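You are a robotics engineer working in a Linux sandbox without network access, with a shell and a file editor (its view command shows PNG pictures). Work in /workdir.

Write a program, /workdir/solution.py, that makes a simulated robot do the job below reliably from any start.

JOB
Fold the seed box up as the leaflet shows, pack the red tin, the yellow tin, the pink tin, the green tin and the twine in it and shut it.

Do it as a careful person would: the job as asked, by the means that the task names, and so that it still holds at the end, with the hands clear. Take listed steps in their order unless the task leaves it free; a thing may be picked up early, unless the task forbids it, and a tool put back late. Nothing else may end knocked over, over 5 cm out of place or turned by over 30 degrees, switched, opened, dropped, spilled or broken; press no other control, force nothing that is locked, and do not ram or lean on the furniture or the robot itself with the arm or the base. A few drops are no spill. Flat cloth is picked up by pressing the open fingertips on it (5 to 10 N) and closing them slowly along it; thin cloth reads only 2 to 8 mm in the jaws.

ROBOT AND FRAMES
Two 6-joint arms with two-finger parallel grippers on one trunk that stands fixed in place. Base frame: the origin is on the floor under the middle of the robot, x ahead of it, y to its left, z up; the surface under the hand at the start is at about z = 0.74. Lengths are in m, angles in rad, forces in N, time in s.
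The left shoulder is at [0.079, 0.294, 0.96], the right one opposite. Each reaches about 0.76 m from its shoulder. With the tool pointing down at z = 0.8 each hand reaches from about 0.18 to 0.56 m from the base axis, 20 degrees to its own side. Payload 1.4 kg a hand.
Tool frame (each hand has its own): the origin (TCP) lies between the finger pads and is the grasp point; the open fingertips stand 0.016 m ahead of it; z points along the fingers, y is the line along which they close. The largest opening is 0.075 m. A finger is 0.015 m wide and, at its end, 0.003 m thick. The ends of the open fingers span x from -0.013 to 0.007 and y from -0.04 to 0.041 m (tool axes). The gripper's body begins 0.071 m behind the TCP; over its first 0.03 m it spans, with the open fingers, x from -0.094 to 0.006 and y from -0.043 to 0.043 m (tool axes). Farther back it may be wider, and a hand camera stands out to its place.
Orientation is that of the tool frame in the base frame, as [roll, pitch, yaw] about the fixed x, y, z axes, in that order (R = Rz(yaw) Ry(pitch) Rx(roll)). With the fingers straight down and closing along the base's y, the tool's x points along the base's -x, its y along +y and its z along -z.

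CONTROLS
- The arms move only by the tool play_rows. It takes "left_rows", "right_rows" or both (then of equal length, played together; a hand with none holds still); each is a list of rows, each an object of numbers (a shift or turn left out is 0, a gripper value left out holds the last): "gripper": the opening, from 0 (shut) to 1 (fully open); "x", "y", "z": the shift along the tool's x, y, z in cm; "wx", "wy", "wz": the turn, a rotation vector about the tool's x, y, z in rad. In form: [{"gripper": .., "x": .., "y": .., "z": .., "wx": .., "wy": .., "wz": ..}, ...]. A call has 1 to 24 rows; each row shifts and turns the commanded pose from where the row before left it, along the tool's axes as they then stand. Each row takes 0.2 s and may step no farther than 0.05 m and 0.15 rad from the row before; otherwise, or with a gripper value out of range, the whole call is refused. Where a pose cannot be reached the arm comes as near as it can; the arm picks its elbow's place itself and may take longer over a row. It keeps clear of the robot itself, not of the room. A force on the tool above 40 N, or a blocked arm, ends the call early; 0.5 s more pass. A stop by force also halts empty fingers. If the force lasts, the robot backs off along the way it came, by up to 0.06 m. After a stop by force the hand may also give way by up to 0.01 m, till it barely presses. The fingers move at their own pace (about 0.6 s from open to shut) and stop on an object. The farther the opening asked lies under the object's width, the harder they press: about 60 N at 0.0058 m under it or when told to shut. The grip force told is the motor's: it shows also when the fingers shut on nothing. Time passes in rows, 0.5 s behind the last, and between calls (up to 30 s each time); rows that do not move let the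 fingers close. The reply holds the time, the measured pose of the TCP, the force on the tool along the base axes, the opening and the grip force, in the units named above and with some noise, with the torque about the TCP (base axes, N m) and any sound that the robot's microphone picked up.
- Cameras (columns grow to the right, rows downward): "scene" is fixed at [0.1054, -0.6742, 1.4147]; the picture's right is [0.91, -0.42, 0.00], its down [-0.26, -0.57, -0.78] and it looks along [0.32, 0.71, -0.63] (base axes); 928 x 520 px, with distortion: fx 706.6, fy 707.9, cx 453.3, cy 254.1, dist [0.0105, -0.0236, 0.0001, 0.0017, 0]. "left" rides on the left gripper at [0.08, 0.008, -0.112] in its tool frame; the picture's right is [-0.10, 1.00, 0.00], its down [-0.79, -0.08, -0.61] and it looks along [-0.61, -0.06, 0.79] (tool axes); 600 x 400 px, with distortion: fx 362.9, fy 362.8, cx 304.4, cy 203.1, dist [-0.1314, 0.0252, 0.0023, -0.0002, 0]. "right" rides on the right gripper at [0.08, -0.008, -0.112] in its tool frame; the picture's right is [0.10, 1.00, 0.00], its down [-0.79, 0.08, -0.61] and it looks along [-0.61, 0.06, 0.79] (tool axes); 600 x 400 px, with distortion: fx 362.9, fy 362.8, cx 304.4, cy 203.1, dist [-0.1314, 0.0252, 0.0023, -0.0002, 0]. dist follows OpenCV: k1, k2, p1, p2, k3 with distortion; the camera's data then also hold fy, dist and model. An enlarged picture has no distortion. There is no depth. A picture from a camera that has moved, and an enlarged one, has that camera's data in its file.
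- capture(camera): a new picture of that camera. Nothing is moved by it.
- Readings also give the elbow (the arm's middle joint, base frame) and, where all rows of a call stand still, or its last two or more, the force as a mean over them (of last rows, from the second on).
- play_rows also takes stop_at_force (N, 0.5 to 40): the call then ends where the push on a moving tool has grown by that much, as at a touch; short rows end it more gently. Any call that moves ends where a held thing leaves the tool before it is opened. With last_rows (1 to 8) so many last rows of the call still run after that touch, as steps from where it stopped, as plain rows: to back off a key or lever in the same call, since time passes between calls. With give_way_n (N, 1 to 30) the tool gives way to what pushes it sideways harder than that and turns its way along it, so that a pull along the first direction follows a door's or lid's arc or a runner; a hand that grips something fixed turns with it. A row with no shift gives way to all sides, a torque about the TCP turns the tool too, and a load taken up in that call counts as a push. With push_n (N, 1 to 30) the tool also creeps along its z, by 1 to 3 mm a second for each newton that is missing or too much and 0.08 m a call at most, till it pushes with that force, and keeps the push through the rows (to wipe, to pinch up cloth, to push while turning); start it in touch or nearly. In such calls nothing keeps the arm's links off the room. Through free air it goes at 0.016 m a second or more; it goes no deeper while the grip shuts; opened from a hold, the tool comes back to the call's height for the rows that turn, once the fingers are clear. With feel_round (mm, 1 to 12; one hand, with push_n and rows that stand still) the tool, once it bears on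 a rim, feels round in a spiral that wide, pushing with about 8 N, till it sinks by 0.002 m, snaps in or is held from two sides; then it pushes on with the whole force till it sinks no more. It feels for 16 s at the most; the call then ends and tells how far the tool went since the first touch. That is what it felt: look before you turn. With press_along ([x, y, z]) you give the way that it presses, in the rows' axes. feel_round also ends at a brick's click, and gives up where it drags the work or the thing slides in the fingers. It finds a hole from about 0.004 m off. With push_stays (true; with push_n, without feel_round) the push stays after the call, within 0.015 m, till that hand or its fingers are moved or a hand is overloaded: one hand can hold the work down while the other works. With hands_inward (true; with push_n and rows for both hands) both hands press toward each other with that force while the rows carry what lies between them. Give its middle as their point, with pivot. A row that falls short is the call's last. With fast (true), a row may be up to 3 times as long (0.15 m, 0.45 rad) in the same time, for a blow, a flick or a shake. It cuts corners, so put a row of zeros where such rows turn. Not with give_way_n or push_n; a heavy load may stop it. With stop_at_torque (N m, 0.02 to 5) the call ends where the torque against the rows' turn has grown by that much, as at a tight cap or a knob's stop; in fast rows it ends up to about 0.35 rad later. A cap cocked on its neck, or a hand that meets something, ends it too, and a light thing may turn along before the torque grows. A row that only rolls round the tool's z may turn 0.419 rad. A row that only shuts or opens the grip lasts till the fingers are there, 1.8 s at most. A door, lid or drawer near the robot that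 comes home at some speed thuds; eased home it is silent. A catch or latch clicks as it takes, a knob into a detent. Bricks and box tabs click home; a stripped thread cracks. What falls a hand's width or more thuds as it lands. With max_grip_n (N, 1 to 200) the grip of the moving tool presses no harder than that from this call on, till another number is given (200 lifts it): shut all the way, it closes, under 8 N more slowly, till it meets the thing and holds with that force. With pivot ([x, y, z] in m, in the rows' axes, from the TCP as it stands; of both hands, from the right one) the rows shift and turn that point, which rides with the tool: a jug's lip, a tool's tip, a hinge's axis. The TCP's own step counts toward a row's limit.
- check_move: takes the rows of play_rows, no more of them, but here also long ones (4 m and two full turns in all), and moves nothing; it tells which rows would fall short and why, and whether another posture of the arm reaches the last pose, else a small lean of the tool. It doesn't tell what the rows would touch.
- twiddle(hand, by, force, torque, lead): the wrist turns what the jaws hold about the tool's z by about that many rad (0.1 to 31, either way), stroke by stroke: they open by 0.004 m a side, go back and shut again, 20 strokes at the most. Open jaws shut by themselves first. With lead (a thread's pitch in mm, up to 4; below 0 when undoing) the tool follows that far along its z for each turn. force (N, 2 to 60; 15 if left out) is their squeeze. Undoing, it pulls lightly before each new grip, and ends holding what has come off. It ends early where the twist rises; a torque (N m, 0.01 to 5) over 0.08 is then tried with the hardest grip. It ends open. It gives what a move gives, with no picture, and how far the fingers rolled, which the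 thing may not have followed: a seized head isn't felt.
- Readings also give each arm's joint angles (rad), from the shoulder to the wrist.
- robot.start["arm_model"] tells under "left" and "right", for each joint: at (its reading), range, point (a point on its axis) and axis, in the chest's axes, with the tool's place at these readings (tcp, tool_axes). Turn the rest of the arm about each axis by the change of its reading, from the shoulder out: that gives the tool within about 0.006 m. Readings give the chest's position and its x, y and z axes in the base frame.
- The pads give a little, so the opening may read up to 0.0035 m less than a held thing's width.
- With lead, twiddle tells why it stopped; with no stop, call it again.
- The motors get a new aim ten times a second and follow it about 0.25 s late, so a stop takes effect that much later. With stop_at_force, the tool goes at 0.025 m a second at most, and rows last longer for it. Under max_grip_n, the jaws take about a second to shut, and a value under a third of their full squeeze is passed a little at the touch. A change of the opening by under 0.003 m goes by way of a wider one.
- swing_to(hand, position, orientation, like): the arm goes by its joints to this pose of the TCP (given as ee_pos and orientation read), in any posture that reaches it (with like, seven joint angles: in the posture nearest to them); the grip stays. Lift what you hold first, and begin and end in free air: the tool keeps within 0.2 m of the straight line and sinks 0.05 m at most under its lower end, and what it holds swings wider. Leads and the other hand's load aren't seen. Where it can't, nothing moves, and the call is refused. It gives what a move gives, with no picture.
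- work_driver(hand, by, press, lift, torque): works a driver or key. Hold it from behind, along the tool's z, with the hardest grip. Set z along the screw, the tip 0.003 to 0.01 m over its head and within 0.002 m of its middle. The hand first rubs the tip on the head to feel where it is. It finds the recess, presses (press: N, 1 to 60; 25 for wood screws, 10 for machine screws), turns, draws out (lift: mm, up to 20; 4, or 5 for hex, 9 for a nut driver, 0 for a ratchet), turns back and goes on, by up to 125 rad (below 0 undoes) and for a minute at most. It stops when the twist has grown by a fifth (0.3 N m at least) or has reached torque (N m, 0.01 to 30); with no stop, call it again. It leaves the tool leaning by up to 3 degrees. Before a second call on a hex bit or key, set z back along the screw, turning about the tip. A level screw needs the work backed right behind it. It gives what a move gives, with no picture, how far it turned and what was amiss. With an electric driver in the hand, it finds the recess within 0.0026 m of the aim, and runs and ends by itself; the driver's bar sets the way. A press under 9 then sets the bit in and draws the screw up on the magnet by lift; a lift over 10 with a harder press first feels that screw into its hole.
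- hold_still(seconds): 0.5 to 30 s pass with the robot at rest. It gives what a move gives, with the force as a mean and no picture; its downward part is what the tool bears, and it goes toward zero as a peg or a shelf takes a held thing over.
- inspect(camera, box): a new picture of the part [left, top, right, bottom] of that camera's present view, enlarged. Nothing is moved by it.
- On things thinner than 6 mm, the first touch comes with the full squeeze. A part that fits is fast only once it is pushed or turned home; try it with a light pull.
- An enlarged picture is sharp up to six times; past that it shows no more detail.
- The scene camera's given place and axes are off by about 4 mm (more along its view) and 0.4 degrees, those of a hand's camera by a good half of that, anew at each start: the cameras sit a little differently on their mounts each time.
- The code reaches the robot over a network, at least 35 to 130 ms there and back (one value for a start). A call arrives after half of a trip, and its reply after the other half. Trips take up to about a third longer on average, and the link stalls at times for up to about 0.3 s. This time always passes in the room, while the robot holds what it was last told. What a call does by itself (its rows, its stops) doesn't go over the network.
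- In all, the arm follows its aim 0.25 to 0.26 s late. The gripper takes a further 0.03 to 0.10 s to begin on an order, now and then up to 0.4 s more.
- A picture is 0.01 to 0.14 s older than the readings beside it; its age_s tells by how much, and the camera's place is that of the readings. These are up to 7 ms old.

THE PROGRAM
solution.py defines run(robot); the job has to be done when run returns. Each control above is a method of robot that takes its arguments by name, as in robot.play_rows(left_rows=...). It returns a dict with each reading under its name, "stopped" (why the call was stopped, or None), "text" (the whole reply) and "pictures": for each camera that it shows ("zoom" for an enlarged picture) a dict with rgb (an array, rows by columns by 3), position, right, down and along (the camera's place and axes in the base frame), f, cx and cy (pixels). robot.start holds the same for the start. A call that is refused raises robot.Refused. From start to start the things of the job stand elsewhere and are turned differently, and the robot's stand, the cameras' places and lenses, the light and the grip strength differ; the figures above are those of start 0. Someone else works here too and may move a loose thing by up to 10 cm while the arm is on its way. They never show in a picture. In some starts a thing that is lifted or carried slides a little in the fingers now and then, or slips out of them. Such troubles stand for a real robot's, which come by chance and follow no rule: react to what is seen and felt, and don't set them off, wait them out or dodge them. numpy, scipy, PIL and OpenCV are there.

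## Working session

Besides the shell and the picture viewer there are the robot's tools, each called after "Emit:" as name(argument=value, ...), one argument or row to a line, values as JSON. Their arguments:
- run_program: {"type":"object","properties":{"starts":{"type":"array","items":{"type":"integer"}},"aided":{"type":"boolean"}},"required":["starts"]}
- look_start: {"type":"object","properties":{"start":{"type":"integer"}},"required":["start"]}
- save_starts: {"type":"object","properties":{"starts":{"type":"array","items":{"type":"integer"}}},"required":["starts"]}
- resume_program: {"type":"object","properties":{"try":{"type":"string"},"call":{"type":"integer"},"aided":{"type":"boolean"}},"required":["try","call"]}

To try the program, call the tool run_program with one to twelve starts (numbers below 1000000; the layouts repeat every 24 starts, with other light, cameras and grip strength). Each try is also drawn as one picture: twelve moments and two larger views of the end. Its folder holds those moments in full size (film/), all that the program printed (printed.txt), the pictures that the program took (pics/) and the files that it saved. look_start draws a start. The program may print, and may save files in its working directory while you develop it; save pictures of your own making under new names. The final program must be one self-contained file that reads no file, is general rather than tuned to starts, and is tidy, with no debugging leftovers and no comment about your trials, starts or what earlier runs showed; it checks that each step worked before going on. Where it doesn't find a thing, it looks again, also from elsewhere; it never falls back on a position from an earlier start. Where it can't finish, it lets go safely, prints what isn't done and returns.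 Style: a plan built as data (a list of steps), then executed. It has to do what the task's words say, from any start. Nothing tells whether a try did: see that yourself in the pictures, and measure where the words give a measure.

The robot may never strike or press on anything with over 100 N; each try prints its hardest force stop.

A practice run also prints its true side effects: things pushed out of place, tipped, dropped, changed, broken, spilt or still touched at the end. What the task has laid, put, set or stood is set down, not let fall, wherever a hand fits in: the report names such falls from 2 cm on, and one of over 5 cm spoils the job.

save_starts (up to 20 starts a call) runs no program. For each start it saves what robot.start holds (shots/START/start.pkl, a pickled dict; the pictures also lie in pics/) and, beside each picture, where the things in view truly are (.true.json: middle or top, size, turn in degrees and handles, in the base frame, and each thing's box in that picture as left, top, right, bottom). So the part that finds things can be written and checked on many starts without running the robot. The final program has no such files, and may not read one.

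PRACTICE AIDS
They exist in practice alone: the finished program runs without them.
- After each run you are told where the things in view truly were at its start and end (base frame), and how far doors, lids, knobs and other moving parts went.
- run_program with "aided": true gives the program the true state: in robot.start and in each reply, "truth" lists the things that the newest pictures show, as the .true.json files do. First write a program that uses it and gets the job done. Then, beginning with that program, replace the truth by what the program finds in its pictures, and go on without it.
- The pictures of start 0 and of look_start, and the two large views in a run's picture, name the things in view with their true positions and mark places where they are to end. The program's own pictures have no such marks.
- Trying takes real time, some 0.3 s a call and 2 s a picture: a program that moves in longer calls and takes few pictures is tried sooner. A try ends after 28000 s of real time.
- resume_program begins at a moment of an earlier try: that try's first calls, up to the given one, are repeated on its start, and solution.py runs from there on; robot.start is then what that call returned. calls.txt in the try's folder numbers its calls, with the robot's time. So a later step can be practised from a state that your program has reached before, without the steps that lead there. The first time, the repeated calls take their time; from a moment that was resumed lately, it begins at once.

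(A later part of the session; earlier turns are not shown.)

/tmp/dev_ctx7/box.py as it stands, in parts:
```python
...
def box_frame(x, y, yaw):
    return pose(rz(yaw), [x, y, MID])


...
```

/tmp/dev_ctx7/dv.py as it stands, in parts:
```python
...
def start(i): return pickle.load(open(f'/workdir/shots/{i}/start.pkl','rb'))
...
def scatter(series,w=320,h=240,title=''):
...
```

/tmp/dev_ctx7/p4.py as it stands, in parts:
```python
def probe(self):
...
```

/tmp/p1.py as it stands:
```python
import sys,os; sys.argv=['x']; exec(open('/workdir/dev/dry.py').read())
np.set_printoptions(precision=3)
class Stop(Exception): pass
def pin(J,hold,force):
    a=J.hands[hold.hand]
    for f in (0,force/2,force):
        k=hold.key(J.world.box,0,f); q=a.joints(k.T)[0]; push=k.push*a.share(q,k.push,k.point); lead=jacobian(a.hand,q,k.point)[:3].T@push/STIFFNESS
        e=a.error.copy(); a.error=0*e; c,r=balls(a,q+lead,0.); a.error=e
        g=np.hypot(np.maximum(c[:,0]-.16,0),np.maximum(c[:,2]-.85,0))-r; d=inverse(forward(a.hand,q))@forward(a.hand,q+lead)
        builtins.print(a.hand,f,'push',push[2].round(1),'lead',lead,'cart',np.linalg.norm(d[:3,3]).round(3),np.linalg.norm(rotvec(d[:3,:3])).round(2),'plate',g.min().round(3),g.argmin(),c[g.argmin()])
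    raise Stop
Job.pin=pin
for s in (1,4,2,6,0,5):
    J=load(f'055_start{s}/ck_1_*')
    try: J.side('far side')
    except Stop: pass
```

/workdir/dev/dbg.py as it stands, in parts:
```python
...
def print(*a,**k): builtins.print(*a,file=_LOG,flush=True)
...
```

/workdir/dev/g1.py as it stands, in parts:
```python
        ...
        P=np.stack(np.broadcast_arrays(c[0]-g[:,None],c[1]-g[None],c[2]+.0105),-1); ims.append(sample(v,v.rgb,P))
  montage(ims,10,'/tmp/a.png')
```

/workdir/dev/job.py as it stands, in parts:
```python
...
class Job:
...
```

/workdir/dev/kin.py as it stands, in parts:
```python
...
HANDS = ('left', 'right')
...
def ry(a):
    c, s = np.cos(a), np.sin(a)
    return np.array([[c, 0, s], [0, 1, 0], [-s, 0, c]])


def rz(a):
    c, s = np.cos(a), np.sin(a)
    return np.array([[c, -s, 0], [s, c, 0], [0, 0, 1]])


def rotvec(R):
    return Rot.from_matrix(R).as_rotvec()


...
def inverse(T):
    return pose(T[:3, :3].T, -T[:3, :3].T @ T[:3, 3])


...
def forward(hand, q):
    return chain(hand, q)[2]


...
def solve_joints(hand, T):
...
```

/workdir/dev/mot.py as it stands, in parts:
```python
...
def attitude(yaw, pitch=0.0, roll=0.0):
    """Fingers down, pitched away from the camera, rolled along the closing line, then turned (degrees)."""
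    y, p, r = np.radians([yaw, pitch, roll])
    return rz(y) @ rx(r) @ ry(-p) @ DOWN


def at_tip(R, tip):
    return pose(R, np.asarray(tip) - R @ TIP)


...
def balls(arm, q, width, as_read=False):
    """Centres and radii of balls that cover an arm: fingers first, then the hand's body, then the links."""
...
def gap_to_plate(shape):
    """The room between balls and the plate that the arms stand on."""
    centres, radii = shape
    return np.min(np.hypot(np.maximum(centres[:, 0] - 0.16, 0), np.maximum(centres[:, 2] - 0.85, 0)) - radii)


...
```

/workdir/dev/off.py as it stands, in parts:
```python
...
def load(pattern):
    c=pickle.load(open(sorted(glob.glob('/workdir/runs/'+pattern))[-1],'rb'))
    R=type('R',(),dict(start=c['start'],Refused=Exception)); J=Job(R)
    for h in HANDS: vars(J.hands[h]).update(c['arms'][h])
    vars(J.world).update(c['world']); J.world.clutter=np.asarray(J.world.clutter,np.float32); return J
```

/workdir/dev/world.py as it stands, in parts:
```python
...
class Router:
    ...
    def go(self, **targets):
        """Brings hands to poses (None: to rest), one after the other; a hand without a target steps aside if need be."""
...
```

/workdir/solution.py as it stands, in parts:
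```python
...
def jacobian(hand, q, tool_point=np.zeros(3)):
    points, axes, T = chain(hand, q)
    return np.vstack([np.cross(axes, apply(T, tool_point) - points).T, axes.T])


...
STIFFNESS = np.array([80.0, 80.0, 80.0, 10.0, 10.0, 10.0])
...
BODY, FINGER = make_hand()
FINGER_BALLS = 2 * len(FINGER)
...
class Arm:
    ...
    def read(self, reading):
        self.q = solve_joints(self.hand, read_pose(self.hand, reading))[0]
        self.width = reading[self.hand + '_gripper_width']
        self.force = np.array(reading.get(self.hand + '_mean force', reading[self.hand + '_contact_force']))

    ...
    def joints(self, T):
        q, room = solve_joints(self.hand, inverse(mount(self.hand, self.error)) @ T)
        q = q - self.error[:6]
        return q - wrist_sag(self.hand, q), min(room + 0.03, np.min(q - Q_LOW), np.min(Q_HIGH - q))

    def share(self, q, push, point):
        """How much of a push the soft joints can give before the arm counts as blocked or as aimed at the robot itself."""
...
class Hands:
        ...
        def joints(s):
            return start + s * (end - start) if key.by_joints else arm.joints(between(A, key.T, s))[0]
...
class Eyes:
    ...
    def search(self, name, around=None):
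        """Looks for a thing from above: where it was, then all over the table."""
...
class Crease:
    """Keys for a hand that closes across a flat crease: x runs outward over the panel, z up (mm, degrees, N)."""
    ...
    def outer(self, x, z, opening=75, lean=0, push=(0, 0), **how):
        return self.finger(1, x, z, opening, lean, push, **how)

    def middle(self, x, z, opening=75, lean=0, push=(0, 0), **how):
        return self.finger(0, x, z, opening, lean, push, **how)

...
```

```bash
cd /workdir; tail -12 runs/056_start0/log.txt; F="== 9 inner" N=75 A=1 dev/lg 056 5;  F="== 9 inner" N=24 A=1 dev/lg 056 0
```

```text
    ~~~~~~~~~~^^^^^^^^^^^^^^^^
  File "solution.py", line 1874, in carry
    self.check_packed(name, self.eyes.picture(hand), target)
    ~~~~~~~~~~~~~~~~~^^^^^^^^^^^^^^^^^^^^^^^^^^^^^^^^^^^^^^^
  File "solution.py", line 1879, in check_packed
    self.world.goods[name] = seen[0] if seen else self.eyes.search(name, foot)
                                                  ~~~~~~~~~~~~~~~~^^^^^^^^^^^^
  File "solution.py", line 1261, in search
    hand = HANDS[y < 0]
           ~~~~~^^^^^^^
TypeError: tuple indices must be integers or slices, not numpy.bool

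## 5
== 9 inner wall rolled over the ears
arrange 0.012 ['left', -55, 1, 0] [0, -50]
  view 0  share 0.92 score 201 lead 201 doubt 2.5 {}
look v58 err 2 -0 -0 | 
[580] R 1 -52 0 e 1 -2 -1 w0.1/36 n 0 0 -10 | 
[581] L -55 134 77 e 0 0 -3 w64.7/0 n 0 1 2 | 
[584] L -56 47 71 e -1 3 -6 w64.6/0 n 0 -1 -1 | NFE=94 top=8 inner=61 front=91
[585] L -56 45 57 e -1 7 -8 w64.7/0 n 0 -1 -3 | NFE=95 top=12 inner=80
[586] L -56 46 53 e -1 0 5 w53.3/1 n 0 -2 -11 | NFE=92 inner=88
[587] L -56 48 48 e -1 0 7 w48.6/2 n 0 -2 -17 | top=11 inner=97 FS=81
[588] L -56 49 44 e -1 -1 9 w45.0/2 n 0 -2 -24 | top=13 inner=101 NS=81
[589] L -56 45 38 e -1 -6 8 w42.2/2 n 0 0 -23 | top=16 inner=104 FS=82
[592] L -53 61 25 e 1 -8 13 w23.1/43 n 0 -4 -23 | NFE=90 inner=116 top=35 front=89 NS=85 FS=85
[593] L -54 72 25 e 1 6 8 w9.5/50 n 0 -2 -10 | inner=125 top=51 front=91 NS=87 FS=87
[595] L -53 66 21 e 2 0 4 w25.7/2 n 0 0 -7 | inner=112 front=89 top=41 FBE=89
[599] L 63 71 56 e -5 -2 4 w25.5/3 n 2 1 -28 | box 371 94 0 inner=101 top=48
[601] L 63 71 55 e -6 -2 3 w12.5/27 n 2 1 -29 | top=53 inner=118
[603] L 63 72 55 e -5 -1 4 w11.7/12 n 2 1 -29 | top=55 inner=119
[606] L 63 72 55 e -5 -1 4 w11.6/12 n 2 1 -29 | 
[608] L 63 72 54 e -6 -1 2 w11.9/8 n 2 0 -29 | top=63 inner=112
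[611] L 63 73 55 e -5 -1 3 w14.2/6 n 1 0 -29 | top=75 inner=96 NS=88 FS=88
[614] L 63 72 55 e -5 -1 3 w12.6/31 n 1 0 -29 | top=73 inner=98
[616] L 63 72 54 e -5 -1 2 w13.1/12 n 2 0 -28 | 
[618] L 64 72 55 e -5 -1 4 w13.6/7 n 1 0 -29 | 
[620] L 64 73 55 e -5 -1 4 w13.6/7 n 1 0 -29 | 
[624] L 63 73 55 e -5 0 3 w14.0/1 n 1 0 -29 | 
[626] L 64 73 55 e -5 -1 3 w12.8/32 n 1 0 -29 | inner=100
[628] L 63 73 54 e -5 -1 2 w12.8/13 n 1 0 -28 | 
[631] L 64 73 56 e -5 0 4 w12.9/7 n 1 0 -29 | 
[633] L 64 73 56 e -5 0 4 w12.9/6 n 1 0 -29 | 
[636] L 63 73 54 e -5 0 2 w14.3/1 n 2 0 -29 | box 371 94 1
[639] L 63 73 53 e -5 0 1 w12.1/30 n 1 0 -28 | top=72 inner=101
[641] L 63 73 55 e -5 0 3 w12.6/12 n 1 0 -29 | 
[643] L 63 73 55 e -5 0 3 w12.4/7 n 1 0 -29 | 
[645] L 63 73 55 e -5 0 3 w12.4/7 n 1 0 -29 | 
[649] L 63 74 55 e -5 1 4 w14.5/1 n 1 0 -29 | 
[651] L 63 73 54 e -6 0 2 w11.1/31 n 2 0 -28 | top=70 inner=105
[654] L 64 73 55 e -5 0 3 w11.8/12 n 1 0 -29 | 
[656] L 64 73 55 e -5 0 3 w11.8/12 n 1 0 -29 | 
[658] L 63 74 53 e -6 0 1 w11.9/6 n 1 0 -28 | 
[661] L 63 74 54 e -5 1 2 w13.7/1 n 1 0 -29 | 
[664] L 63 73 55 e -6 0 3 w9.8/32 n 2 0 -29 | inner=109
[666] L 63 73 55 e -6 0 3 w9.8/32 n 2 0 -29 | 
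[668] L 63 74 55 e -6 0 3 w9.7/31 n 2 0 -29 | 
[670] L 62 74 54 e -6 0 3 w9.2/29 n 2 0 -29 | inner=110
[674] L 63 74 53 e -5 1 2 w14.3/0 n 1 0 -28 | NFE=91 top=89 inner=90 front=90 heard: click, click
TROUBLE [<1759 in roll>] the tabs do not click into their slots | 
  view 0  share 0.68 score -3 lead 6 doubt 2.3 {'front': 99, 'inner': 2}
  view 1  share 0.73 score 72 lead 38 doubt 1.6 {'front': 97, 'inner': 34}
  view 2  share 0.77 score 191 lead 51 doubt 1.3 {'front': 96, 'inner': 34}
look v61 err -0 1 -0 NS:80/89 top:-0/89 inner:34/90 front:96/89 FS:85/89 | NFE=90
place [365.  90.] 0.0 room 15
arrange 0.012 ['left', -55, 1, 0] [0, -50]
  view 0  share 0.77 score 90 lead 90 doubt 2.2 {}
look v62 err 0 -1 0 top:-0/89 front:97/89 inner:34/90 NS:81/89 | 
[724] R 2 -53 0 e 2 -3 -1 w0.1/36 n 0 1 -10 | 
[725] L -55 52 81 e 0 2 -3 w65.3/0 n 0 0 1 | 
[728] L -55 44 71 e 0 0 -6 w65.3/0 n 0 0 0 | 
[729] L -60 48 52 e -5 11 -14 w65.3/0 n 0 0 -0 | 
[730] L -61 61 26 e -6 12 -14 w47.4/0 n 0 0 1 | 
[734] L -59 71 19 e -4 2 7 w8.7/55 n 0 -5 -19 | box 372 96 1 top=91 NS=89 FS=89
[735] L -59 77 20 e -4 4 3 w8.6/55 n 0 -1 -7 | 
[736] L -54 76 16 e 1 3 -1 w11.6/1 n 0 -1 -4 | box 372 95 1 top=90
[740] L 60 75 55 e -9 2 3 w11.7/1 n 2 0 -28 | 
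[742] L 58 75 54 e -10 2 2 w9.0/36 n 3 0 -29 | top=91
[745] L 58 75 54 e -10 2 2 w9.0/35 n 3 0 -29 | 
[747] L 58 75 54 e -10 2 2 w9.0/35 n 3 0 -29 | 
[749] L 58 75 54 e -10 2 2 w8.9/35 n 3 0 -29 | 
[753] L 58 77 54 e -10 3 2 w14.2/0 n 2 -1 -29 | top=92 inner=88
[755] L 58 75 54 e -10 2 2 w8.9/35 n 3 0 -29 | 
[757] L 58 75 54 e -10 2 2 w8.9/36 n 3 0 -29 | 
[760] L 58 75 54 e -10 2 2 w8.9/35 n 3 0 -29 | 
[762] L 58 75 54 e -10 2 2 w8.8/34 n 3 0 -29 | 
[765] L 58 77 54 e -10 3 2 w14.1/0 n 2 -1 -29 | 
[768] L 58 76 54 e -10 2 2 w8.8/35 n 2 0 -29 | 
## 0
== 9 inner wall rolled over the ears
arrange 0.0105 ['left', -40, 1, 0] [0, -50]
  view 0  share 0.92 score 185 lead 185 doubt 2.5 {}
look v63 err -1 -1 -0 | box 374 145 4 FBE=89
[659] R 1 -51 1 e 1 -1 -0 w0.2/41 n 0 0 -10 | 
[660] L -40 132 82 e 0 1 2 w64.6/0 n 0 -1 -2 | 
[663] L -39 42 76 e 1 -2 -1 w64.6/0 n 0 -1 -3 | top=6 inner=59 front=89
[664] L -39 41 63 e 1 3 -3 w64.7/0 n 0 -1 -6 | top=9 inner=76 front=87
[665] L -39 44 53 e 1 1 -0 w58.6/1 n 0 -1 -7 | top=11 inner=89 front=85 FFE=91
[666] L -39 42 50 e 1 -5 7 w49.9/2 n 0 0 -12 | inner=92 NFE=93 front=87 FFE=93
[667] L -39 47 36 e 1 -2 -2 w47.3/2 n 0 1 -11 | NFE=89 inner=112 NS=84 FFE=89
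[671] L -39 67 14 e 1 -2 2 w8.1/46 n 0 -4 -15 | inner=122 front=91 top=57 NS=88
[672] L -39 74 15 e 1 1 -2 w8.1/46 n 0 0 -3 | 
[673] L -39 73 15 e 1 0 -2 w11.2/6 n 0 0 -3 | inner=121 top=54
[677] L 83 74 55 e 0 1 3 w11.4/5 n 0 0 -28 | box 375 146 3 inner=110 top=66
[679] L 83 73 55 e -1 0 3 w8.9/33 n 0 0 -29 | inner=112 top=68
[682] L 83 74 55 e -1 0 3 w9.0/14 n 0 0 -29 | 
[684] L 83 74 55 e -1 0 3 w9.6/8 n 0 0 -28 | inner=108 top=73
[686] L 83 73 54 e -1 0 2 w9.7/8 n 0 0 -28 | inner=104 top=76 NS=89
[690] L 82 74 53 e -1 1 1 w13.4/0 n 0 0 -28 | box 376 147 3 inner=92 top=88 NFE=91 FFE=91 heard: click, click
[691] L 83 76 54 e -1 2 2 w18.3/0 n 0 -1 -27 | 
[693] L 113 78 105 e 2 4 -0 w45.2/0 n -1 -1 0 | front=89 FFE=90
  view 0  share 0.94 score 117 lead 33 doubt 2.2 {'front': 88, 'inner': 100}
  view 1  share 0.92 score 217 lead 39 doubt 1.6 {'front': 87, 'inner': 101}
```

```bash
cd /workdir; cat dev/p1.py; F="== 9 inner" N=30 A=1 dev/lg 056 8
```

```text
def run(robot):
    J=Job(robot); H=J.hands; J.world.box=box_frame(.33,.1,0); J.router.go(left=None,right=None)
    rng=np.random.default_rng(0); out=[]
    def rows(T0,Ts):
        R=[]
        for T in Ts:
            s=inverse(T0)@T; T0=T; R.append(dict(zip(('x','y','z','wx','wy','wz'),map(float,np.r_[100*s[:3,3],rotvec(s[:3,:3])]))))
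        return R
    def rnd(h,c):
        while True:
            R=rz(rng.uniform(0,6.3))@ry(rng.uniform(0,.9))@attitude(rng.uniform(0,360))
            q,r=solve_joints(h,at_tip(R,c+rng.normal(0,[.04,.05,.02])))
            if r>.1 and J.world.gap_to_room(balls(H[h],q,.075))>0.015: return q
    while len(out)<500:
        c=np.array([rng.uniform(.3,.42),rng.uniform(-.1,.28),.79]); a,b=HANDS if rng.random()<.5 else HANDS[::-1]
        qa,qb=rnd(a,c),rnd(b,c)
        if gap_between(balls(H[a],qa,.075),balls(H[b],qb,.075))>0.03: continue
        A=[H[a].aim+(qa-H[a].aim)*s for s in np.linspace(0,1,6)[1:]]+[qa]*19
        B=[H[b].aim]*5+[H[b].aim+(qb-H[b].aim)*s for s in np.r_[.2,np.linspace(.4,1,18)]]
        r=robot.check_move(**{a+'_rows':rows(H[a].sent,[forward(a,q) for q in A]),b+'_rows':rows(H[b].sent,[forward(b,q) for q in B])})
        out.append(dict(a=a,b=b,A=A,B=B,r=r))
        if len(out)<4: print(r)
    pickle.dump(out,open('probe.pkl','wb'))
## 8
== 9 inner wall rolled over the ears
arrange 0.0103 ['left', -40, 1, 0] [0, -50]
  view 0  share 0.94 score 211 lead 211 doubt 2.5 {}
look v82 err 1 -0 -1 | 
[890] R 0 -52 1 e 0 -2 -0 w0.0/35 n 0 0 -10 | 
[891] L -39 132 76 e 1 -3 -5 w64.5/0 n 0 2 4 | 
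[894] L -42 44 73 e -2 0 -3 w64.4/0 n 0 -1 -2 | top=6 inner=58 NFE=92 front=91
[895] L -42 42 65 e -2 4 -1 w64.7/0 n 0 -2 -8 | inner=70 NFE=91
[897] L -42 43 56 e -2 2 0 w60.9/1 n 0 -1 -10 | top=8 NFE=89 inner=82 front=89
[898] L -42 44 51 e -2 -2 5 w52.6/3 n 0 -1 -13 | NFE=91 inner=90 front=90 FFE=91
[899] L -42 44 46 e -2 -5 7 w48.1/2 n 1 0 -18 | inner=96
[900] L -43 45 42 e -3 -5 8 w44.8/2 n 1 0 -23 | top=11 inner=100
[901] L -43 45 39 e -3 -5 8 w41.8/2 n 1 0 -23 | top=14 inner=103
[902] L -42 42 33 e -2 -9 5 w40.1/2 n 1 1 -21 | inner=106 top=16 NS=82
[905] L -41 62 25 e -1 -7 12 w21.1/41 n 1 -4 -22 | NFE=90 inner=116 top=36 NS=86 FFE=90
[906] L -41 72 25 e -1 6 8 w8.5/47 n 0 -2 -10 | top=53 inner=125 NS=87
[908] L -40 66 21 e 0 0 4 w23.6/1 n 0 0 -7 | inner=112 top=42
[912] L 79 71 56 e -4 -3 4 w23.8/3 n 2 1 -28 | top=48 inner=103 front=89
[914] L 79 70 56 e -5 -3 4 w12.0/26 n 2 1 -29 | top=54 inner=118 front=90
[916] L 79 70 55 e -5 -3 4 w11.1/11 n 2 1 -29 | top=56 inner=119
[919] L 78 70 55 e -5 -3 4 w11.1/11 n 2 1 -29 | 
[921] L 78 71 55 e -5 -3 3 w11.2/8 n 1 1 -29 | top=65 inner=111
[924] L 79 72 54 e -5 -1 2 w14.6/2 n 1 0 -28 | top=76 inner=93 front=89
[927] L 79 72 54 e -5 -1 2 w13.3/27 n 1 0 -28 | inner=95
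[929] L 79 72 54 e -5 -1 2 w13.1/11 n 1 0 -28 | top=75
[931] L 79 72 54 e -5 -1 2 w13.1/11 n 1 0 -28 | 
[933] L 79 72 54 e -5 -1 2 w13.8/7 n 1 0 -28 | 
[937] L 79 72 54 e -5 -1 2 w14.1/7 n 1 0 -28 | 
[939] L 78 72 54 e -5 -2 2 w12.6/31 n 1 1 -28 | top=73 inner=99
[941] L 78 72 54 e -5 -2 2 w12.7/12 n 1 1 -28 | 
```

```bash
cd /workdir; cat > dev/p6.py <<'E'
def run(robot):
    J=Job(robot); H=J.hands; J.world.box=box_frame(.33,.1,0); J.router.go(left=None,right=None)
    rng=np.random.default_rng(int(os.getcwd()[-1])); out=[]
    def rows(T0,Ts):
        R=[]
        for T in Ts:
            s=inverse(T0)@T; T0=T; R.append(dict(zip(('x','y','z','wx','wy','wz'),map(float,np.r_[100*s[:3,3],rotvec(s[:3,:3])]))))
        return R
    while len(out)<450:
        h=HANDS[rng.random()<.5]
        R=rz(rng.uniform(0,6.3))@ry(rng.uniform(0,.8))@attitude(rng.uniform(0,360))
        y=rng.uniform(-.25,.36); z=rng.uniform(.64,.86)
        q,r=solve_joints(h,at_tip(R,[.3,y,z]))
        if r<.1 or gap_to_plate(balls(H[h],q,.075,True))<0.04: continue
        xs=[x for x in np.arange(.3,.08,-.002) if solve_joints(h,at_tip(R,[x,y,z]))[1]>.03]
        g=[gap_to_plate(balls(H[h],solve_joints(h,at_tip(R,[x,y,z]))[0],.075,True)) for x in xs]
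        if min(g)>0: continue
        x0=xs[int(np.argmax(np.array(g)<0.04))]
        q0=solve_joints(h,at_tip(R,[.3,y,z]))[0]
        A=[forward(h,H[h].aim+(q0-H[h].aim)*s) for s in (.33,.66,1)]+[at_tip(R,[x0-.003*k,y,z]) for k in range(21)]
        r=robot.check_move(**{h+'_rows':rows(H[h].sent,A)})
        out.append(dict(h=h,A=A,r=r['text']))
        if len(out)<4: print(r['text'])
    pickle.dump(out,open('probe.pkl','wb'))
E
dev/mk p6
```

```text
(no output)
```

Emit:
run_program(
  starts=[0,1],
  aided=true,
)

```text
start 0: the program ran to its end; ended at 61 s after 452 calls; force stops 0; side effects: none; picture: runs/057_start0/film.png
truly, at the start (base frame, m): seed box middle [0.29, 0.097, 0.741], turned 173.0 degrees; red tin middle [0.596, 0.084, 0.755], turned -31.0 degrees; seed box inside top [0.29, 0.095, 0.743], turned 173.0 degrees; yellow tin middle [0.595, 0.018, 0.755], turned -14.0 degrees; pink tin middle [0.593, -0.048, 0.755], turned 3.0 degrees; green tin middle [0.592, -0.114, 0.755], turned 20.0 degrees; twine middle [0.59, -0.18, 0.756], turned -91.0 degrees; hand towel middle [0.34, -0.266, 0.76]; seed box front wall middle [0.303, 0.198, 0.741], turned to -0.0 degrees (shut 90.0, open 0.0); seed box wall top middle [0.307, 0.227, 0.741], turned to 0.0 degrees (shut 90.0, open 0.0); seed box left lid wing middle [0.374, -0.118, 0.741], turned to 0.0 degrees (shut 90.0, open 0.0); seed box inner wall middle [0.311, 0.255, 0.741], turned to 0.0 degrees (shut 90.0, open 0.0); seed box left front ear middle [0.424, 0.183, 0.741], turned to -0.0 degrees (shut 90.0, open 0.0); seed box lid flap middle [0.252, -0.192, 0.741], turned to 0.0 degrees (shut 90.0, open 0.0); seed box lid middle [0.264, -0.101, 0.741], turned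 to -0.0 degrees (shut 90.0, open 0.0); seed box left side middle [0.411, 0.081, 0.741], turned to -0.0 degrees (shut 90.0, open 0.0)
truly, at the end (base frame, m): seed box middle [0.29, 0.097, 0.741], turned 173.0 degrees; red tin middle [0.596, 0.084, 0.755], turned -31.0 degrees; seed box inside top [0.29, 0.095, 0.743], turned 173.0 degrees; yellow tin middle [0.595, 0.018, 0.755], turned -14.0 degrees; pink tin middle [0.593, -0.048, 0.755], turned 3.0 degrees; green tin middle [0.592, -0.114, 0.755], turned 20.0 degrees; twine middle [0.59, -0.18, 0.756], turned -91.0 degrees; red sock middle [0.264, -0.469, 0.767]; red sock middle [0.397, -0.465, 0.765]; dark wooden tray middle [0.328, -0.465, 0.76], turned -90.0 degrees; hand towel middle [0.34, -0.266, 0.76]; seed box inner wall middle [0.311, 0.255, 0.741], turned to 0.0 degrees (shut 90.0, open 0.0); green t-shirt middle [0.56, 0.44, 0.779]; seed box wall top middle [0.307, 0.227, 0.741], turned to 0.0 degrees (shut 90.0, open 0.0); seed box lid flap middle [0.252, -0.192, 0.741], turned to 0.0 degrees (shut 90.0, open 0.0); seed box right front ear middle [0.182, 0.214, 0.741], turned to -0.0 degrees (shut 90.0, open 0.0)
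truly, parts that move: seed box front wall turns from 90 (shut) to 0 (open) degrees: -0 at the start, -0 to -0 on the way, -0 at the end; seed box wall top turns from 90 (shut) to 0 (open) degrees: 0 at the start, 0 to 0 on the way, 0 at the end; seed box left lid wing turns from 90 (shut) to 0 (open) degrees: 0 at the start, 0 to 0 on the way, 0 at the end; seed box inner wall turns from 90 (shut) to 0 (open) degrees: 0 at the start, 0 to 0 on the way, 0 at the end; seed box left front ear turns from 90 (shut) to 0 (open) degrees: -0 at the start, -0 to -0 on the way, -0 at the end; seed box lid flap turns from 90 (shut) to 0 (open) degrees: 0 at the start, 0 to 0 on the way, 0 at the end; seed box lid turns from 90 (shut) to 0 (open) degrees: -0 at the start, -0 to -0 on the way, -0 at the end; seed box left side turns from 90 (shut) to 0 (open) degrees: -0 at the start, -0 to -0 on the way, -0 at the end

start 1: the program ran to its end; ended at 55 s after 452 calls; force stops 0; side effects: none; picture: runs/057_start1/film.png
truly, at the start (base frame, m): seed box middle [0.329, 0.241, 0.741], turned 154.0 degrees; red tin middle [0.625, 0.259, 0.755], turned -33.0 degrees; seed box inside top [0.328, 0.239, 0.743], turned 154.0 degrees; yellow tin middle [0.622, 0.194, 0.755], turned -16.0 degrees; pink tin middle [0.619, 0.128, 0.755], turned 1.0 degrees; green tin middle [0.615, 0.062, 0.755], turned 18.0 degrees; twine middle [0.612, -0.004, 0.756], turned -93.0 degrees; red sock middle [0.264, -0.369, 0.767]; dark wooden tray middle [0.328, -0.365, 0.76], turned -90.0 degrees; red sock middle [0.397, -0.365, 0.765]; seed box back wall middle [0.283, 0.149, 0.741], turned to -0.0 degrees (shut 90.0, open 0.0); seed box right side middle [0.219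, 0.295, 0.741], turned to 0.0 degrees (shut 90.0, open 0.0); seed box front wall middle [0.374, 0.332, 0.741], turned to -0.0 degrees (shut 90.0, open 0.0); seed box left side middle [0.438, 0.186, 0.741], turned to 0.0 degrees (shut 90.0, open 0.0); seed box wall top middle [0.387, 0.358, 0.741], turned to -0.0 degrees (shut 90.0, open 0.0); seed box right front ear middle [0.265, 0.387, 0.741], turned to -0.0 degrees (shut 90.0, open 0.0)
truly, at the end (base frame, m): seed box middle [0.329, 0.241, 0.741], turned 154.0 degrees; red tin middle [0.625, 0.259, 0.755], turned -33.0 degrees; seed box inside top [0.328, 0.239, 0.743], turned 154.0 degrees; yellow tin middle [0.622, 0.194, 0.755], turned -16.0 degrees; pink tin middle [0.619, 0.128, 0.755], turned 1.0 degrees; green tin middle [0.615, 0.062, 0.755], turned 18.0 degrees; twine middle [0.612, -0.004, 0.756], turned -93.0 degrees; red sock middle [0.264, -0.369, 0.767]; dark wooden tray middle [0.328, -0.365, 0.76], turned -90.0 degrees; red sock middle [0.397, -0.365, 0.765]; seed box right front ear middle [0.265, 0.387, 0.741], turned to -0.0 degrees (shut 90.0, open 0.0); seed box inner wall middle [0.4, 0.384, 0.741], turned to -0.0 degrees (shut 90.0, open 0.0); seed box wall top middle [0.387, 0.358, 0.741], turned to -0.0 degrees (shut 90.0, open 0.0); seed box front wall middle [0.374, 0.332, 0.741], turned to -0.0 degrees (shut 90.0, open 0.0); seed box right side middle [0.219, 0.295, 0.741], turned to 0.0 degrees (shut 90.0, open 0.0); green t-shirt middle [0.56, 0.54, 0.779]
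truly, parts that move: seed box back wall turns from 90 (shut) to 0 (open) degrees: -0 at the start, -0 to -0 on the way, -0 at the end; seed box right side turns from 90 (shut) to 0 (open) degrees: 0 at the start, 0 to 0 on the way, 0 at the end; seed box front wall turns from 90 (shut) to 0 (open) degrees: -0 at the start, -0 to -0 on the way, -0 at the end; seed box left side turns from 90 (shut) to 0 (open) degrees: 0 at the start, 0 to 0 on the way, 0 at the end; seed box wall top turns from 90 (shut) to 0 (open) degrees: -0 at the start, -0 to -0 on the way, -0 at the end; seed box right front ear turns from 90 (shut) to 0 (open) degrees: -0 at the start, -0 to -0 on the way, -0 at the end; seed box inner wall turns from 90 (shut) to 0 (open) degrees: -0 at the start, -0 to -0 on the way, -0 at the end
```

```bash
cd /workdir; head -c 1500 runs/057_start0/log.txt; cat dev/off.py; cat > /tmp/pa.py <<'E'
import sys,os,pickle,re; os.chdir('/tmp'); sys.path.insert(0,'/workdir')
from solution import *
import builtins; print=builtins.print
D=pickle.load(open('/workdir/runs/057_start0/probe.pkl','rb'))+pickle.load(open('/workdir/runs/057_start1/probe.pkl','rb'))
from collections import Counter
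c=Counter(); res=[]
for d in D:
    m=re.search(r'row (\d+)[^\n;]*',d['r'])
    c[re.sub(r'[\d.]+','N',m[0]) if m else 'none']+=1
print(c)
E
python3 /tmp/pa.py
```

```text
left hand would fall short: row 19, 20, 21, 22, 23, 24 (row 19: the arm would meet the robot's body; short by 0.005 m and 0.0 rad; no clear posture reaches the last pose from here; it does with the tool turned by [-0.122, 0.506, -0.017] rad about the base axes)
every row is in reach
left hand would fall short: row 19, 20, 21, 22, 23, 24 (row 19: the arm would meet the robot's body; short by 0.004 m and 0.0 rad; no clear posture reaches the last pose from here)
import os,sys,pickle,glob,builtins
os.makedirs('/tmp/f',exist_ok=True); os.chdir('/tmp/f')
exec(compile(open('/workdir/solution.py').read(),'solution.py','exec'),globals())
print=builtins.print
def load(pattern):
    c=pickle.load(open(sorted(glob.glob('/workdir/runs/'+pattern))[-1],'rb'))
    R=type('R',(),dict(start=c['start'],Refused=Exception)); J=Job(R)
    for h in HANDS: vars(J.hands[h]).update(c['arms'][h])
    vars(J.world).update(c['world']); J.world.clutter=np.asarray(J.world.clutter,np.float32); return J
Counter({"row N, N, N, N, N, N, N, N (row N: the arm would meet the robot's body": 162, 'none': 149, "row N, N, N, N, N, N, N, N, N (row N: the arm would meet the robot's body": 140, "row N, N, N, N, N, N, N, N, N, N (row N: the arm would meet the robot's body": 87, "row N, N, N, N, N, N, N (row N: the arm would meet the robot's body": 70, "row N, N, N, N, N (row N: the arm would meet the robot's body": 64, "row N, N, N, N, N, N (row N: the arm would meet the robot's body": 54, "row N, N, N, N (row N: the arm would meet the robot's body": 48, "row N, N, N (row N: the arm would meet the robot's body": 45, "row N (row N: the arm would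 meet the robot's body": 30, "row N, N (row N: the arm would meet the robot's body": 22, "row N, N, N, N, N, N, N, N, N, N, N (row N: the arm would meet the robot's body": 11, "row N, N, N, N, N, N, N, N, N, N, N, N, N, N, N, N, N, N, N, N, N (row N: the arm would meet the robot's body": 6, "row N, N, N, N, N, N, N, N, N, N, N, N, N, N, N (row N: the arm would meet the robot's body": 3, "row N, N, N, N, N, N, N, N, N, N, N, N, N, N, N, N, N, N, N, N (row N: the arm would meet the robot's body": 2, "row N, N, N, N, N, N, N, N, N, N, N, N, N, N (row N: the arm would meet the robot's body": 2, "row N, N, N, N, N, N, N, N, N, N, N, N, N, N, N, N, N, N, N (row N: the arm would meet the robot's body": 1, "row N, N, N, N, N, N, N, N, N, N, N, N, N, N, N, N, N, N (row N: the arm would meet the robot's body": 1, "row N, N, N, N, N, N, N, N, N, N, N, N (row N: the arm would meet the robot's body": 1, "row N, N, N, N, N, N, N, N, N, N, N, N, N, N, N, N (row N: the arm would meet the robot's body": 1, "row N, N, N, N, N, N, N, N, N, N, N, N, N (row N: the arm would meet the robot's body": 1})
```

```bash
cd /workdir; cat > /tmp/pa.py <<'E'
import sys,os,pickle,re; os.chdir('/tmp'); sys.path.insert(0,'/workdir')
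from solution import *
import builtins; print=builtins.print
D=pickle.load(open('/workdir/runs/057_start0/probe.pkl','rb'))+pickle.load(open('/workdir/runs/057_start1/probe.pkl','rb'))
r=pickle.load(open(glob.glob('/workdir/shots/*/start.pkl')[0],'rb'))
arms={h:Arm(h,r) for h in HANDS}
res=[]
for d in D:
    m=re.search(r'\(row (\d+): the arm would meet the robot.s body; short by ([\d.]+) m and ([\d.]+)',d['r'])
    k=int(m[1])-1 if m else 23
    T=d['A'][k]; h=d['h']; q=solve_joints(h,T)[0]; c,rad=balls(arms[h],q,.075,True)
    g=np.hypot(np.maximum(c[:,0]-.16,0),np.maximum(c[:,2]-.85,0))-rad; i=g.argmin()
    res.append((bool(m),h,k,1000*g[i],i,*(1000*c[i]),float(m[2]) if m else 0,T,q))
pickle.dump(res,open('/tmp/res.pkl','wb'))
import matplotlib; matplotlib.use('Agg'); import matplotlib.pyplot as P
f,ax=P.subplots(2,2,figsize=(15,10))
A=np.array([(r[0],r[1]=='left',*r[2:9]) for r in res],float)
for a,(j,l) in zip(ax.flat,((6,'y'),(7,'z'),(4,'ball'),(5,'x'))):
    a.scatter(A[:,j],A[:,3],c=np.where(A[:,0]==0,'g',np.where(A[:,1]==1,'r','b')),s=8); a.set_xlabel(l); a.grid()
P.tight_layout(); P.savefig('/tmp/a.png',dpi=70); print(FINGER_BALLS,len(BODY))
E
python3 /tmp/pa.py
```

```text
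Traceback (most recent call last):
  File "/tmp/pa.py", line 15, in <module>
    import matplotlib; matplotlib.use('Agg'); import matplotlib.pyplot as P
    ^^^^^^^^^^^^^^^^^
ModuleNotFoundError: No module named 'matplotlib'
```

View /tmp/a.png

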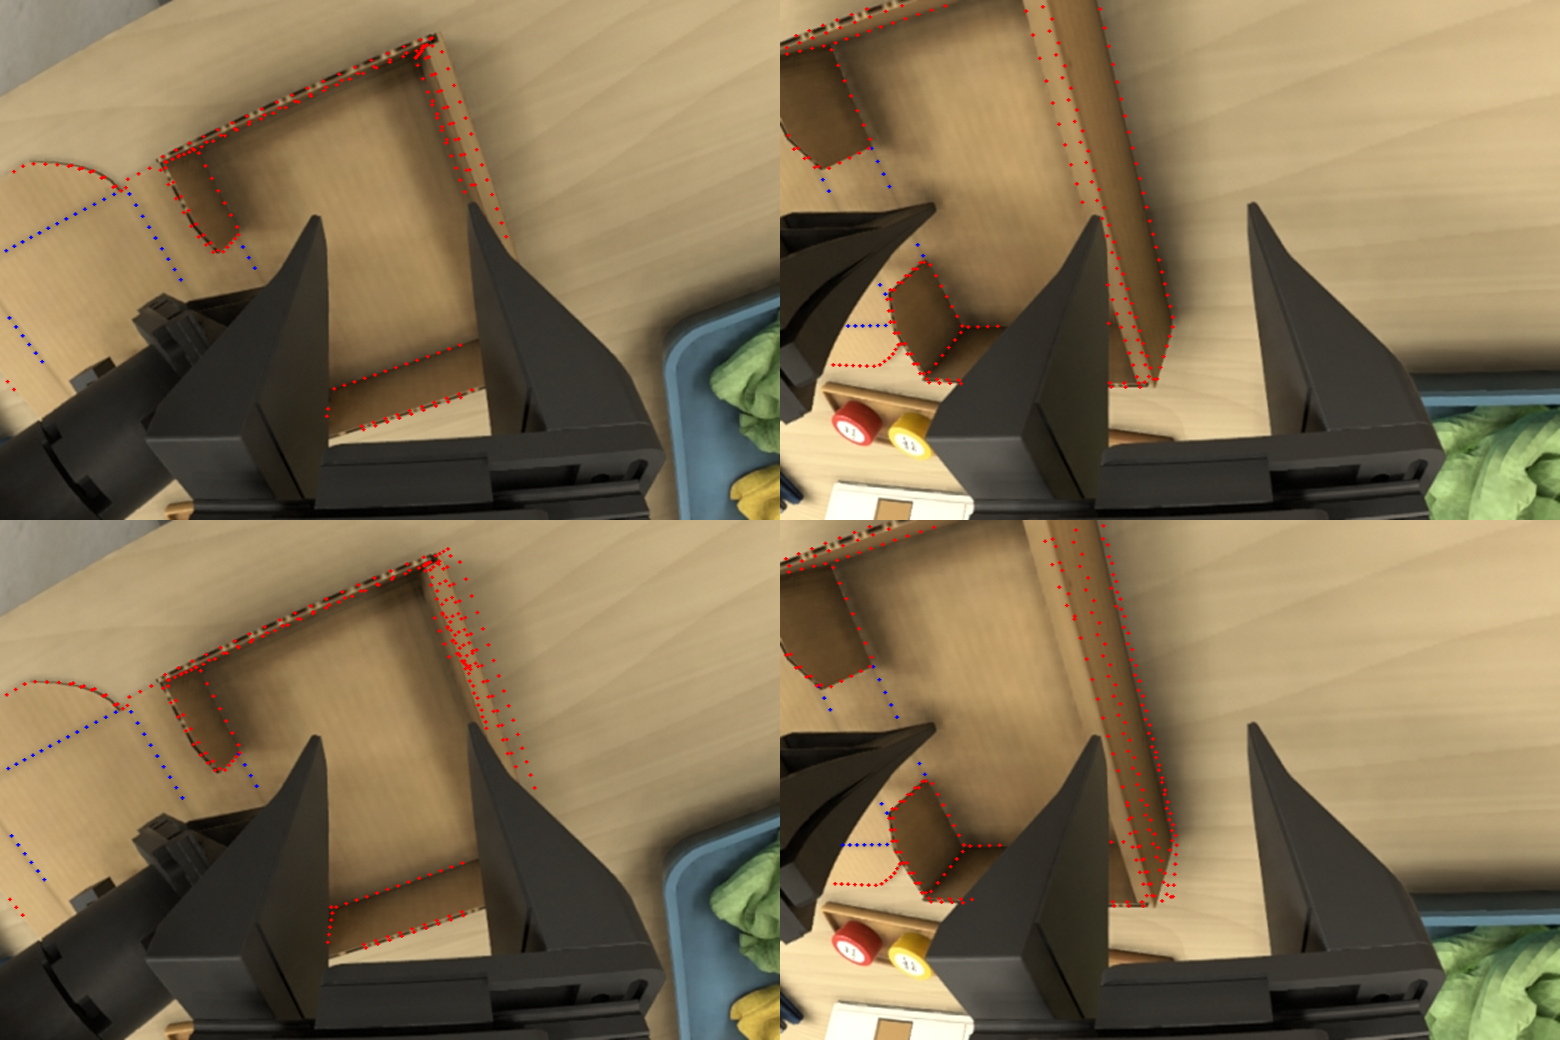

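```bash
cd /workdir; cat > /tmp/pb.py <<'E'
import pickle,numpy as np
res=pickle.load(open('/tmp/res.pkl','rb')); np.set_printoptions(precision=0,suppress=True,linewidth=180)
A=np.array([(r[0],r[1]=='left',*r[2:9]) for r in res],float)
A[:,8]*=1000
H=A[(A[:,0]==1)&(A[:,2]>3)]
print(len(H),'gap pct',np.percentile(H[:,3],[0,1,5,25,50,75,95,99,100]),'short',np.percentile(H[:,8],[0,25,50,75,100]))
N=A[A[:,0]==0]; print('none',np.percentile(N[:,3],[0,5,25,50,75,100]))
for lo,hi in ((0,28),(28,56),(56,72),(72,75),(75,80),(80,81),(81,99)):
    S=H[(H[:,4]>=lo)&(H[:,4]<hi)]
    if len(S): print('ball',lo,hi,len(S),np.percentile(S[:,3],[0,10,50,90,100]))
for j,n,edges in ((6,'y',range(-300,450,75)),(7,'z',range(640,960,40))):
  for lo,hi in zip(edges,edges[1:]):
    S=H[(H[:,j]>=lo)&(H[:,j]<hi)]
    if len(S): print(n,lo,hi,len(S),np.percentile(S[:,3],[0,10,50,90,100]),'none',((N[:,j]>=lo)&(N[:,j]<hi)).sum())
E
python3 /tmp/pb.py
```

```text
745 gap pct [-20. -16. -12.  -2.   1.   4.   7.  22.  36.] short [3. 4. 5. 5. 7.]
none [-22. -17. -12. -11.  10.  39.]
ball 0 28 285 [-12.  -5.   2.   6.  35.]
ball 28 56 291 [-12.  -2.   3.   7.  36.]
ball 56 72 7 [-15. -15.  -2.   4.   7.]
ball 80 81 157 [-20. -15.  -7.   3.   8.]
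ball 81 99 5 [-12. -11.  -9.  -4.  -3.]
y -300 -225 31 [-11. -10.   0.   4.   7.] none 7
y -225 -150 78 [-15.  -4.   2.   6.  22.] none 10
y -150 -75 89 [-15.  -6.   2.   6.  12.] none 15
y -75 0 106 [-17.  -9.   2.   6.  10.] none 26
y 0 75 124 [-15. -10.   1.   6.  10.] none 25
y 75 150 107 [-14.  -9.   2.   7.  11.] none 24
y 150 225 80 [-18. -11.   2.   6.  36.] none 16
y 225 300 60 [-17.  -4.   1.   6.  35.] none 12
y 300 375 46 [-17. -12.  -2.   8.  25.] none 13
z 680 720 6 [-12. -12. -10.  -3.  -2.] none 17
z 720 760 32 [-15. -12.  -6.  -2.  -0.] none 66
z 760 800 137 [-18. -12.  -2.   5.   7.] none 12
z 800 840 225 [-20.  -9.   2.   6.  36.] none 8
z 840 880 344 [-17.  -4.   2.   7.  35.] none 28
z 880 920 1 [8. 8. 8. 8. 8.] none 17
```

```bash
cd /workdir; cat >> /tmp/pb.py <<'E'
np.set_printoptions(precision=2)
for r in res:
    if r[0] and (r[3]>9): print(r[1],r[2],round(r[3]),r[4],np.round(r[5:8]),r[9],'tip',r[10][:3,3].round(3) if 0 else '',) if 0 else print(r[1],r[2],round(r[3]),r[4],np.round(r[5:8]),r[8],'tcp',r[9][:3,3],'toward robot in tool',r[9][:3,:3].T@[-1,0,0],r[10])
E
python3 /tmp/pb.py | tail -32 | cut -c1-230; grep -n "would meet" runs/056_start2/printed.txt runs/056_start2/calls.txt | head -3; ls runs/056_start2 | head -8; tail -3 runs/056_start2/calls.txt
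```

```text
left 18 10 3 [158. 316. 862.] 0.003 tcp [0.18 0.28 0.87] toward robot in tool [0.67 0.58 0.46] [ 0.07  0.19  0.73  1.14 -0.   -0.62]
left 13 10 24 [182. 372. 831.] 0.003 tcp [0.23 0.32 0.81] toward robot in tool [ 0.61  0.74 -0.28] [ 0.67  0.06  1.09  0.42 -0.48 -0.26]
right 17 10 31 [ 160. -154.  862.] 0.005 tcp [ 0.2  -0.13  0.86] toward robot in tool [ 0.4  -0.81  0.42] [0.57 0.27 0.57 1.15 0.14 1.68]
right 18 10 3 [159.  -0. 863.] 0.005 tcp [ 0.19 -0.03  0.87] toward robot in tool [0.62 0.77 0.12] [1.02 0.33 0.32 0.9  0.16 0.12]
left 5 33 0 [195. 382. 804.] 0.005 tcp [0.21 0.34 0.81] toward robot in tool [0.98 0.18 0.08] [ 0.09  0.04  0.99  0.6   0.2  -0.11]
left 3 40 28 [202. 268. 845.] 0.011 tcp [0.21 0.31 0.86] toward robot in tool [ 0.99 -0.11  0.03] [-0.03 -0.15  0.9   0.85  0.05  0.08]
left 4 36 28 [199. 224. 816.] 0.006 tcp [0.21 0.26 0.83] toward robot in tool [ 0.98 -0.18  0.05] [-0.25 -0.02  0.93  0.72  0.03 -0.08]
left 13 9 24 [181. 375. 828.] 0.005 tcp [0.22 0.32 0.8 ] toward robot in tool [ 0.81  0.52 -0.26] [ 0.61  0.03  1.12  0.43 -0.48 -0.01]
left 10 19 24 [190. 353. 854.] 0.006 tcp [0.21 0.3  0.81] toward robot in tool [0.86 0.52 0.03] [ 0.27  0.03  1.01  0.61 -0.18 -0.27]
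left 13 9 55 [181. -24. 824.] 0.005 tcp [0.26 0.05 0.81] toward robot in tool [-0.11 -0.83 -0.54] [-1.24  0.42  0.61  0.36  0.55  0.53]
left 22 12 0 [144. 256. 865.] 0.004 tcp [0.18 0.27 0.87] toward robot in tool [-0.35  0.88  0.31] [ 0.13 -0.23  0.96  1.15  0.   -1.81]
right 13 10 24 [182.  77. 823.] 0.003 tcp [0.24 0.04 0.81] toward robot in tool [ 0.46  0.75 -0.47] [ 1.3   0.99 -0.37  1.23 -0.58  0.25]
left 6 30 52 [200. 254. 860.] 0.005 tcp [0.24 0.31 0.84] toward robot in tool [ 0.82 -0.42 -0.39] [-0.42 -0.3   1.19  0.43  0.48  0.19]
left 4 35 24 [207. 289. 846.] 0.005 tcp [0.21 0.22 0.82] toward robot in tool [ 0.99  0.02 -0.16] [-0.08 -0.19  1.18  0.38 -0.35 -0.16]
left 18 10 31 [160.  94. 863.] 0.005 tcp [0.18 0.13 0.86] toward robot in tool [ 0.77 -0.53  0.36] [-0.59  0.18  0.69  0.83 -0.48  0.11]
right 12 12 52 [ 184. -125.  847.] 0.003 tcp [ 0.24 -0.08  0.83] toward robot in tool [ 0.54 -0.65 -0.53] [ 0.86 -0.2   1.28 -0.12 -0.22  1.76]
left 13 9 55 [181.  56. 825.] 0.003 tcp [0.26 0.12 0.82] toward robot in tool [-0.25 -0.91 -0.31] [-1.09  0.44  0.57  0.72  0.44  0.77]
left 8 25 20 [196. 367. 847.] 0.005 tcp [0.21 0.32 0.81] toward robot in tool [0.9  0.44 0.06] [ 0.27  0.05  0.96  0.65 -0.09 -0.18]
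left 16 9 28 [ 160. -180.  862.] 0.005 tcp [ 0.2  -0.18  0.87] toward robot in tool [ 0.07 -0.97  0.22] [-1.16  0.66 -0.09  0.5  -0.44  0.3 ]
right 16 10 24 [182. 140. 849.] 0.003 tcp [0.23 0.1  0.81] toward robot in tool [ 0.64  0.73 -0.25] [ 1.23  0.84 -0.24  0.87 -0.23  0.37]
left 3 39 0 [202. 339. 830.] 0.008 tcp [0.21 0.3  0.84] toward robot in tool [0.99 0.08 0.07] [-0.04 -0.05  0.92  0.78  0.06 -0.12]
left 9 22 52 [193. 228. 860.] 0.005 tcp [0.21 0.27 0.81] toward robot in tool [ 0.94 -0.33 -0.1 ] [-0.16 -0.14  1.13  0.47 -0.07  0.18]
left 10 19 52 [189. 204. 860.] 0.006 tcp [0.22 0.25 0.82] toward robot in tool [ 0.83 -0.47 -0.28] [-0.46 -0.25  1.17  0.41  0.15  0.08]
left 3 39 24 [211. 321. 853.] 0.004 tcp [0.21 0.27 0.8 ] toward robot in tool [ 1.    0.05 -0.01] [-0.15 -0.    1.06  0.51  0.02 -0.2 ]
left 13 11 24 [181.  78. 858.] 0.003 tcp [0.24 0.03 0.85] toward robot in tool [ 0.55  0.57 -0.62] [-1.09 -0.09  1.12 -0.05  0.45 -1.86]
right 11 22 0 [ 172. -201.  871.] 0.005 tcp [ 0.19 -0.24  0.86] toward robot in tool [ 0.92  0.37 -0.1 ] [-0.25 -0.24  1.1   0.8   0.73 -0.62]
left 9 22 24 [191. 413. 863.] 0.005 tcp [0.23 0.35 0.86] toward robot in tool [ 0.77  0.35 -0.53] [ 0.93 -0.04  0.99  0.69 -0.78  0.36]
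left 3 38 36 [202. 199. 852.] 0.017 tcp [0.21 0.24 0.84] toward robot in tool [ 1.   -0.07 -0.03] [-0.24 -0.18  0.98  0.71 -0.1  -0.17]
left 3 39 32 [202. 211. 851.] 0.006 tcp [0.21 0.25 0.86] toward robot in tool [ 1.   -0.04 -0.09] [-0.43 -0.2   0.91  0.85  0.19 -0.38]
left 13 9 55 [181. 108. 819.] 0.003 tcp [0.26 0.18 0.79] toward robot in tool [-0.18 -0.94 -0.3 ] [-0.91  0.16  1.    0.27  0.28  0.89]
left 9 21 28 [184. 202. 821.] 0.005 tcp [0.2  0.24 0.83] toward robot in tool [ 0.96 -0.23  0.15] [-0.26  0.03  0.91  0.75 -0.12 -0.02]
left 15 10 48 [176.  55. 863.] 0.003 tcp [0.21 0.11 0.87] toward robot in tool [ 0.78 -0.35 -0.51] [-1.26  0.44  0.37  1.16  0.69 -0.82]
calls.txt
ck_1_105.0.pkl
ck_2_181.3.pkl
ck_3_216.8.pkl
film
film.png
log.txt
pics
166 343.8 s play_rows
167 344.6 s play_rows
168 344.7 s inspect
```

```bash
cd /workdir; dev/mk d1; sed -n 1502p solution.py; sed -n 1526p solution.py; cat > /tmp/t.py <<'E'
exec(open('/workdir/dev/off.py').read())
for st,args in ((2,(-25,'right',1,15)),(2,(25,'left',-1,0)),(6,(25,'left',1,-15))):
    J=load(f'056_start{st}/ck_3_*'); c=Crease(J.world,'near side',*args); arm=J.hands[c.hand]; arm.width=.075
    for key in (c.middle(c.length-37.5,0,75,-1.5,(-5,-13)),c.outer(c.length+9,-1.5,lean=-6,push=(0,-9.9))):
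        q,room=arm.joints(key.T); s=arm.share(q,key.push,key.point); lead=jacobian(c.hand,q,key.point)[:3].T@key.push/STIFFNESS
        print(st,args,'share',round(s,2),'gap0',round(1000*gap_to_plate(balls(arm,q,.075,True))),'gap',round(1000*gap_to_plate(balls(arm,q+s*lead,.075,True))),'full',round(1000*gap_to_plate(balls(arm,q+lead,.075,True))),1000*forward(c.hand,q)[:3,3],1000*forward(c.hand,q+s*lead)[:3,3],100*lead, 'room',round(room,2))
E
python3 /tmp/t.py
```

```text
        self.engage(crease)
        self.engage(crease)
2 (-25, 'right', 1, 15) share 1.0 gap0 18 gap 29 full 29 [245.3  28.  756.5] [259.5   7.8 735.8] [-2.1  5.1  2.  -3.5 -8.3 -2.4] room 1.09
2 (-25, 'right', 1, 15) share 0.29 gap0 2 gap 1 full -3 [234.9  27.4 758.7] [233.1  21.5 753.2] [ 0.   4.1  2.3  1.2 -1.9 -0.6] room 1.02
2 (25, 'left', -1, 0) share 1.0 gap0 21 gap 37 full 37 [243.4  69.5 758.5] [264.3  61.7 745.5] [  1.4   3.7   0.6 -11.8   4.6   2.3] room 0.96
2 (25, 'left', -1, 0) share 1.0 gap0 7 gap 6 full 6 [233.3  69.1 760.7] [232.1  70.5 749.3] [ 0.   3.1  1.5 -4.6 -0.1 -0.3] room 0.89
6 (25, 'left', 1, -15) share 1.0 gap0 16 gap 34 full 34 [239.  165.  759.6] [262.7 182.2 750.5] [ 0.8  1.7 -0.8 -6.9 13.3 -1.8] room 0.22
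6 (25, 'left', 1, -15) share 0.29 gap0 2 gap -1 full -7 [228.2 165.1 762.3] [225.6 169.9 758.5] [0.  1.8 1.3 2.1 8.9 1.5] room 0.17
```

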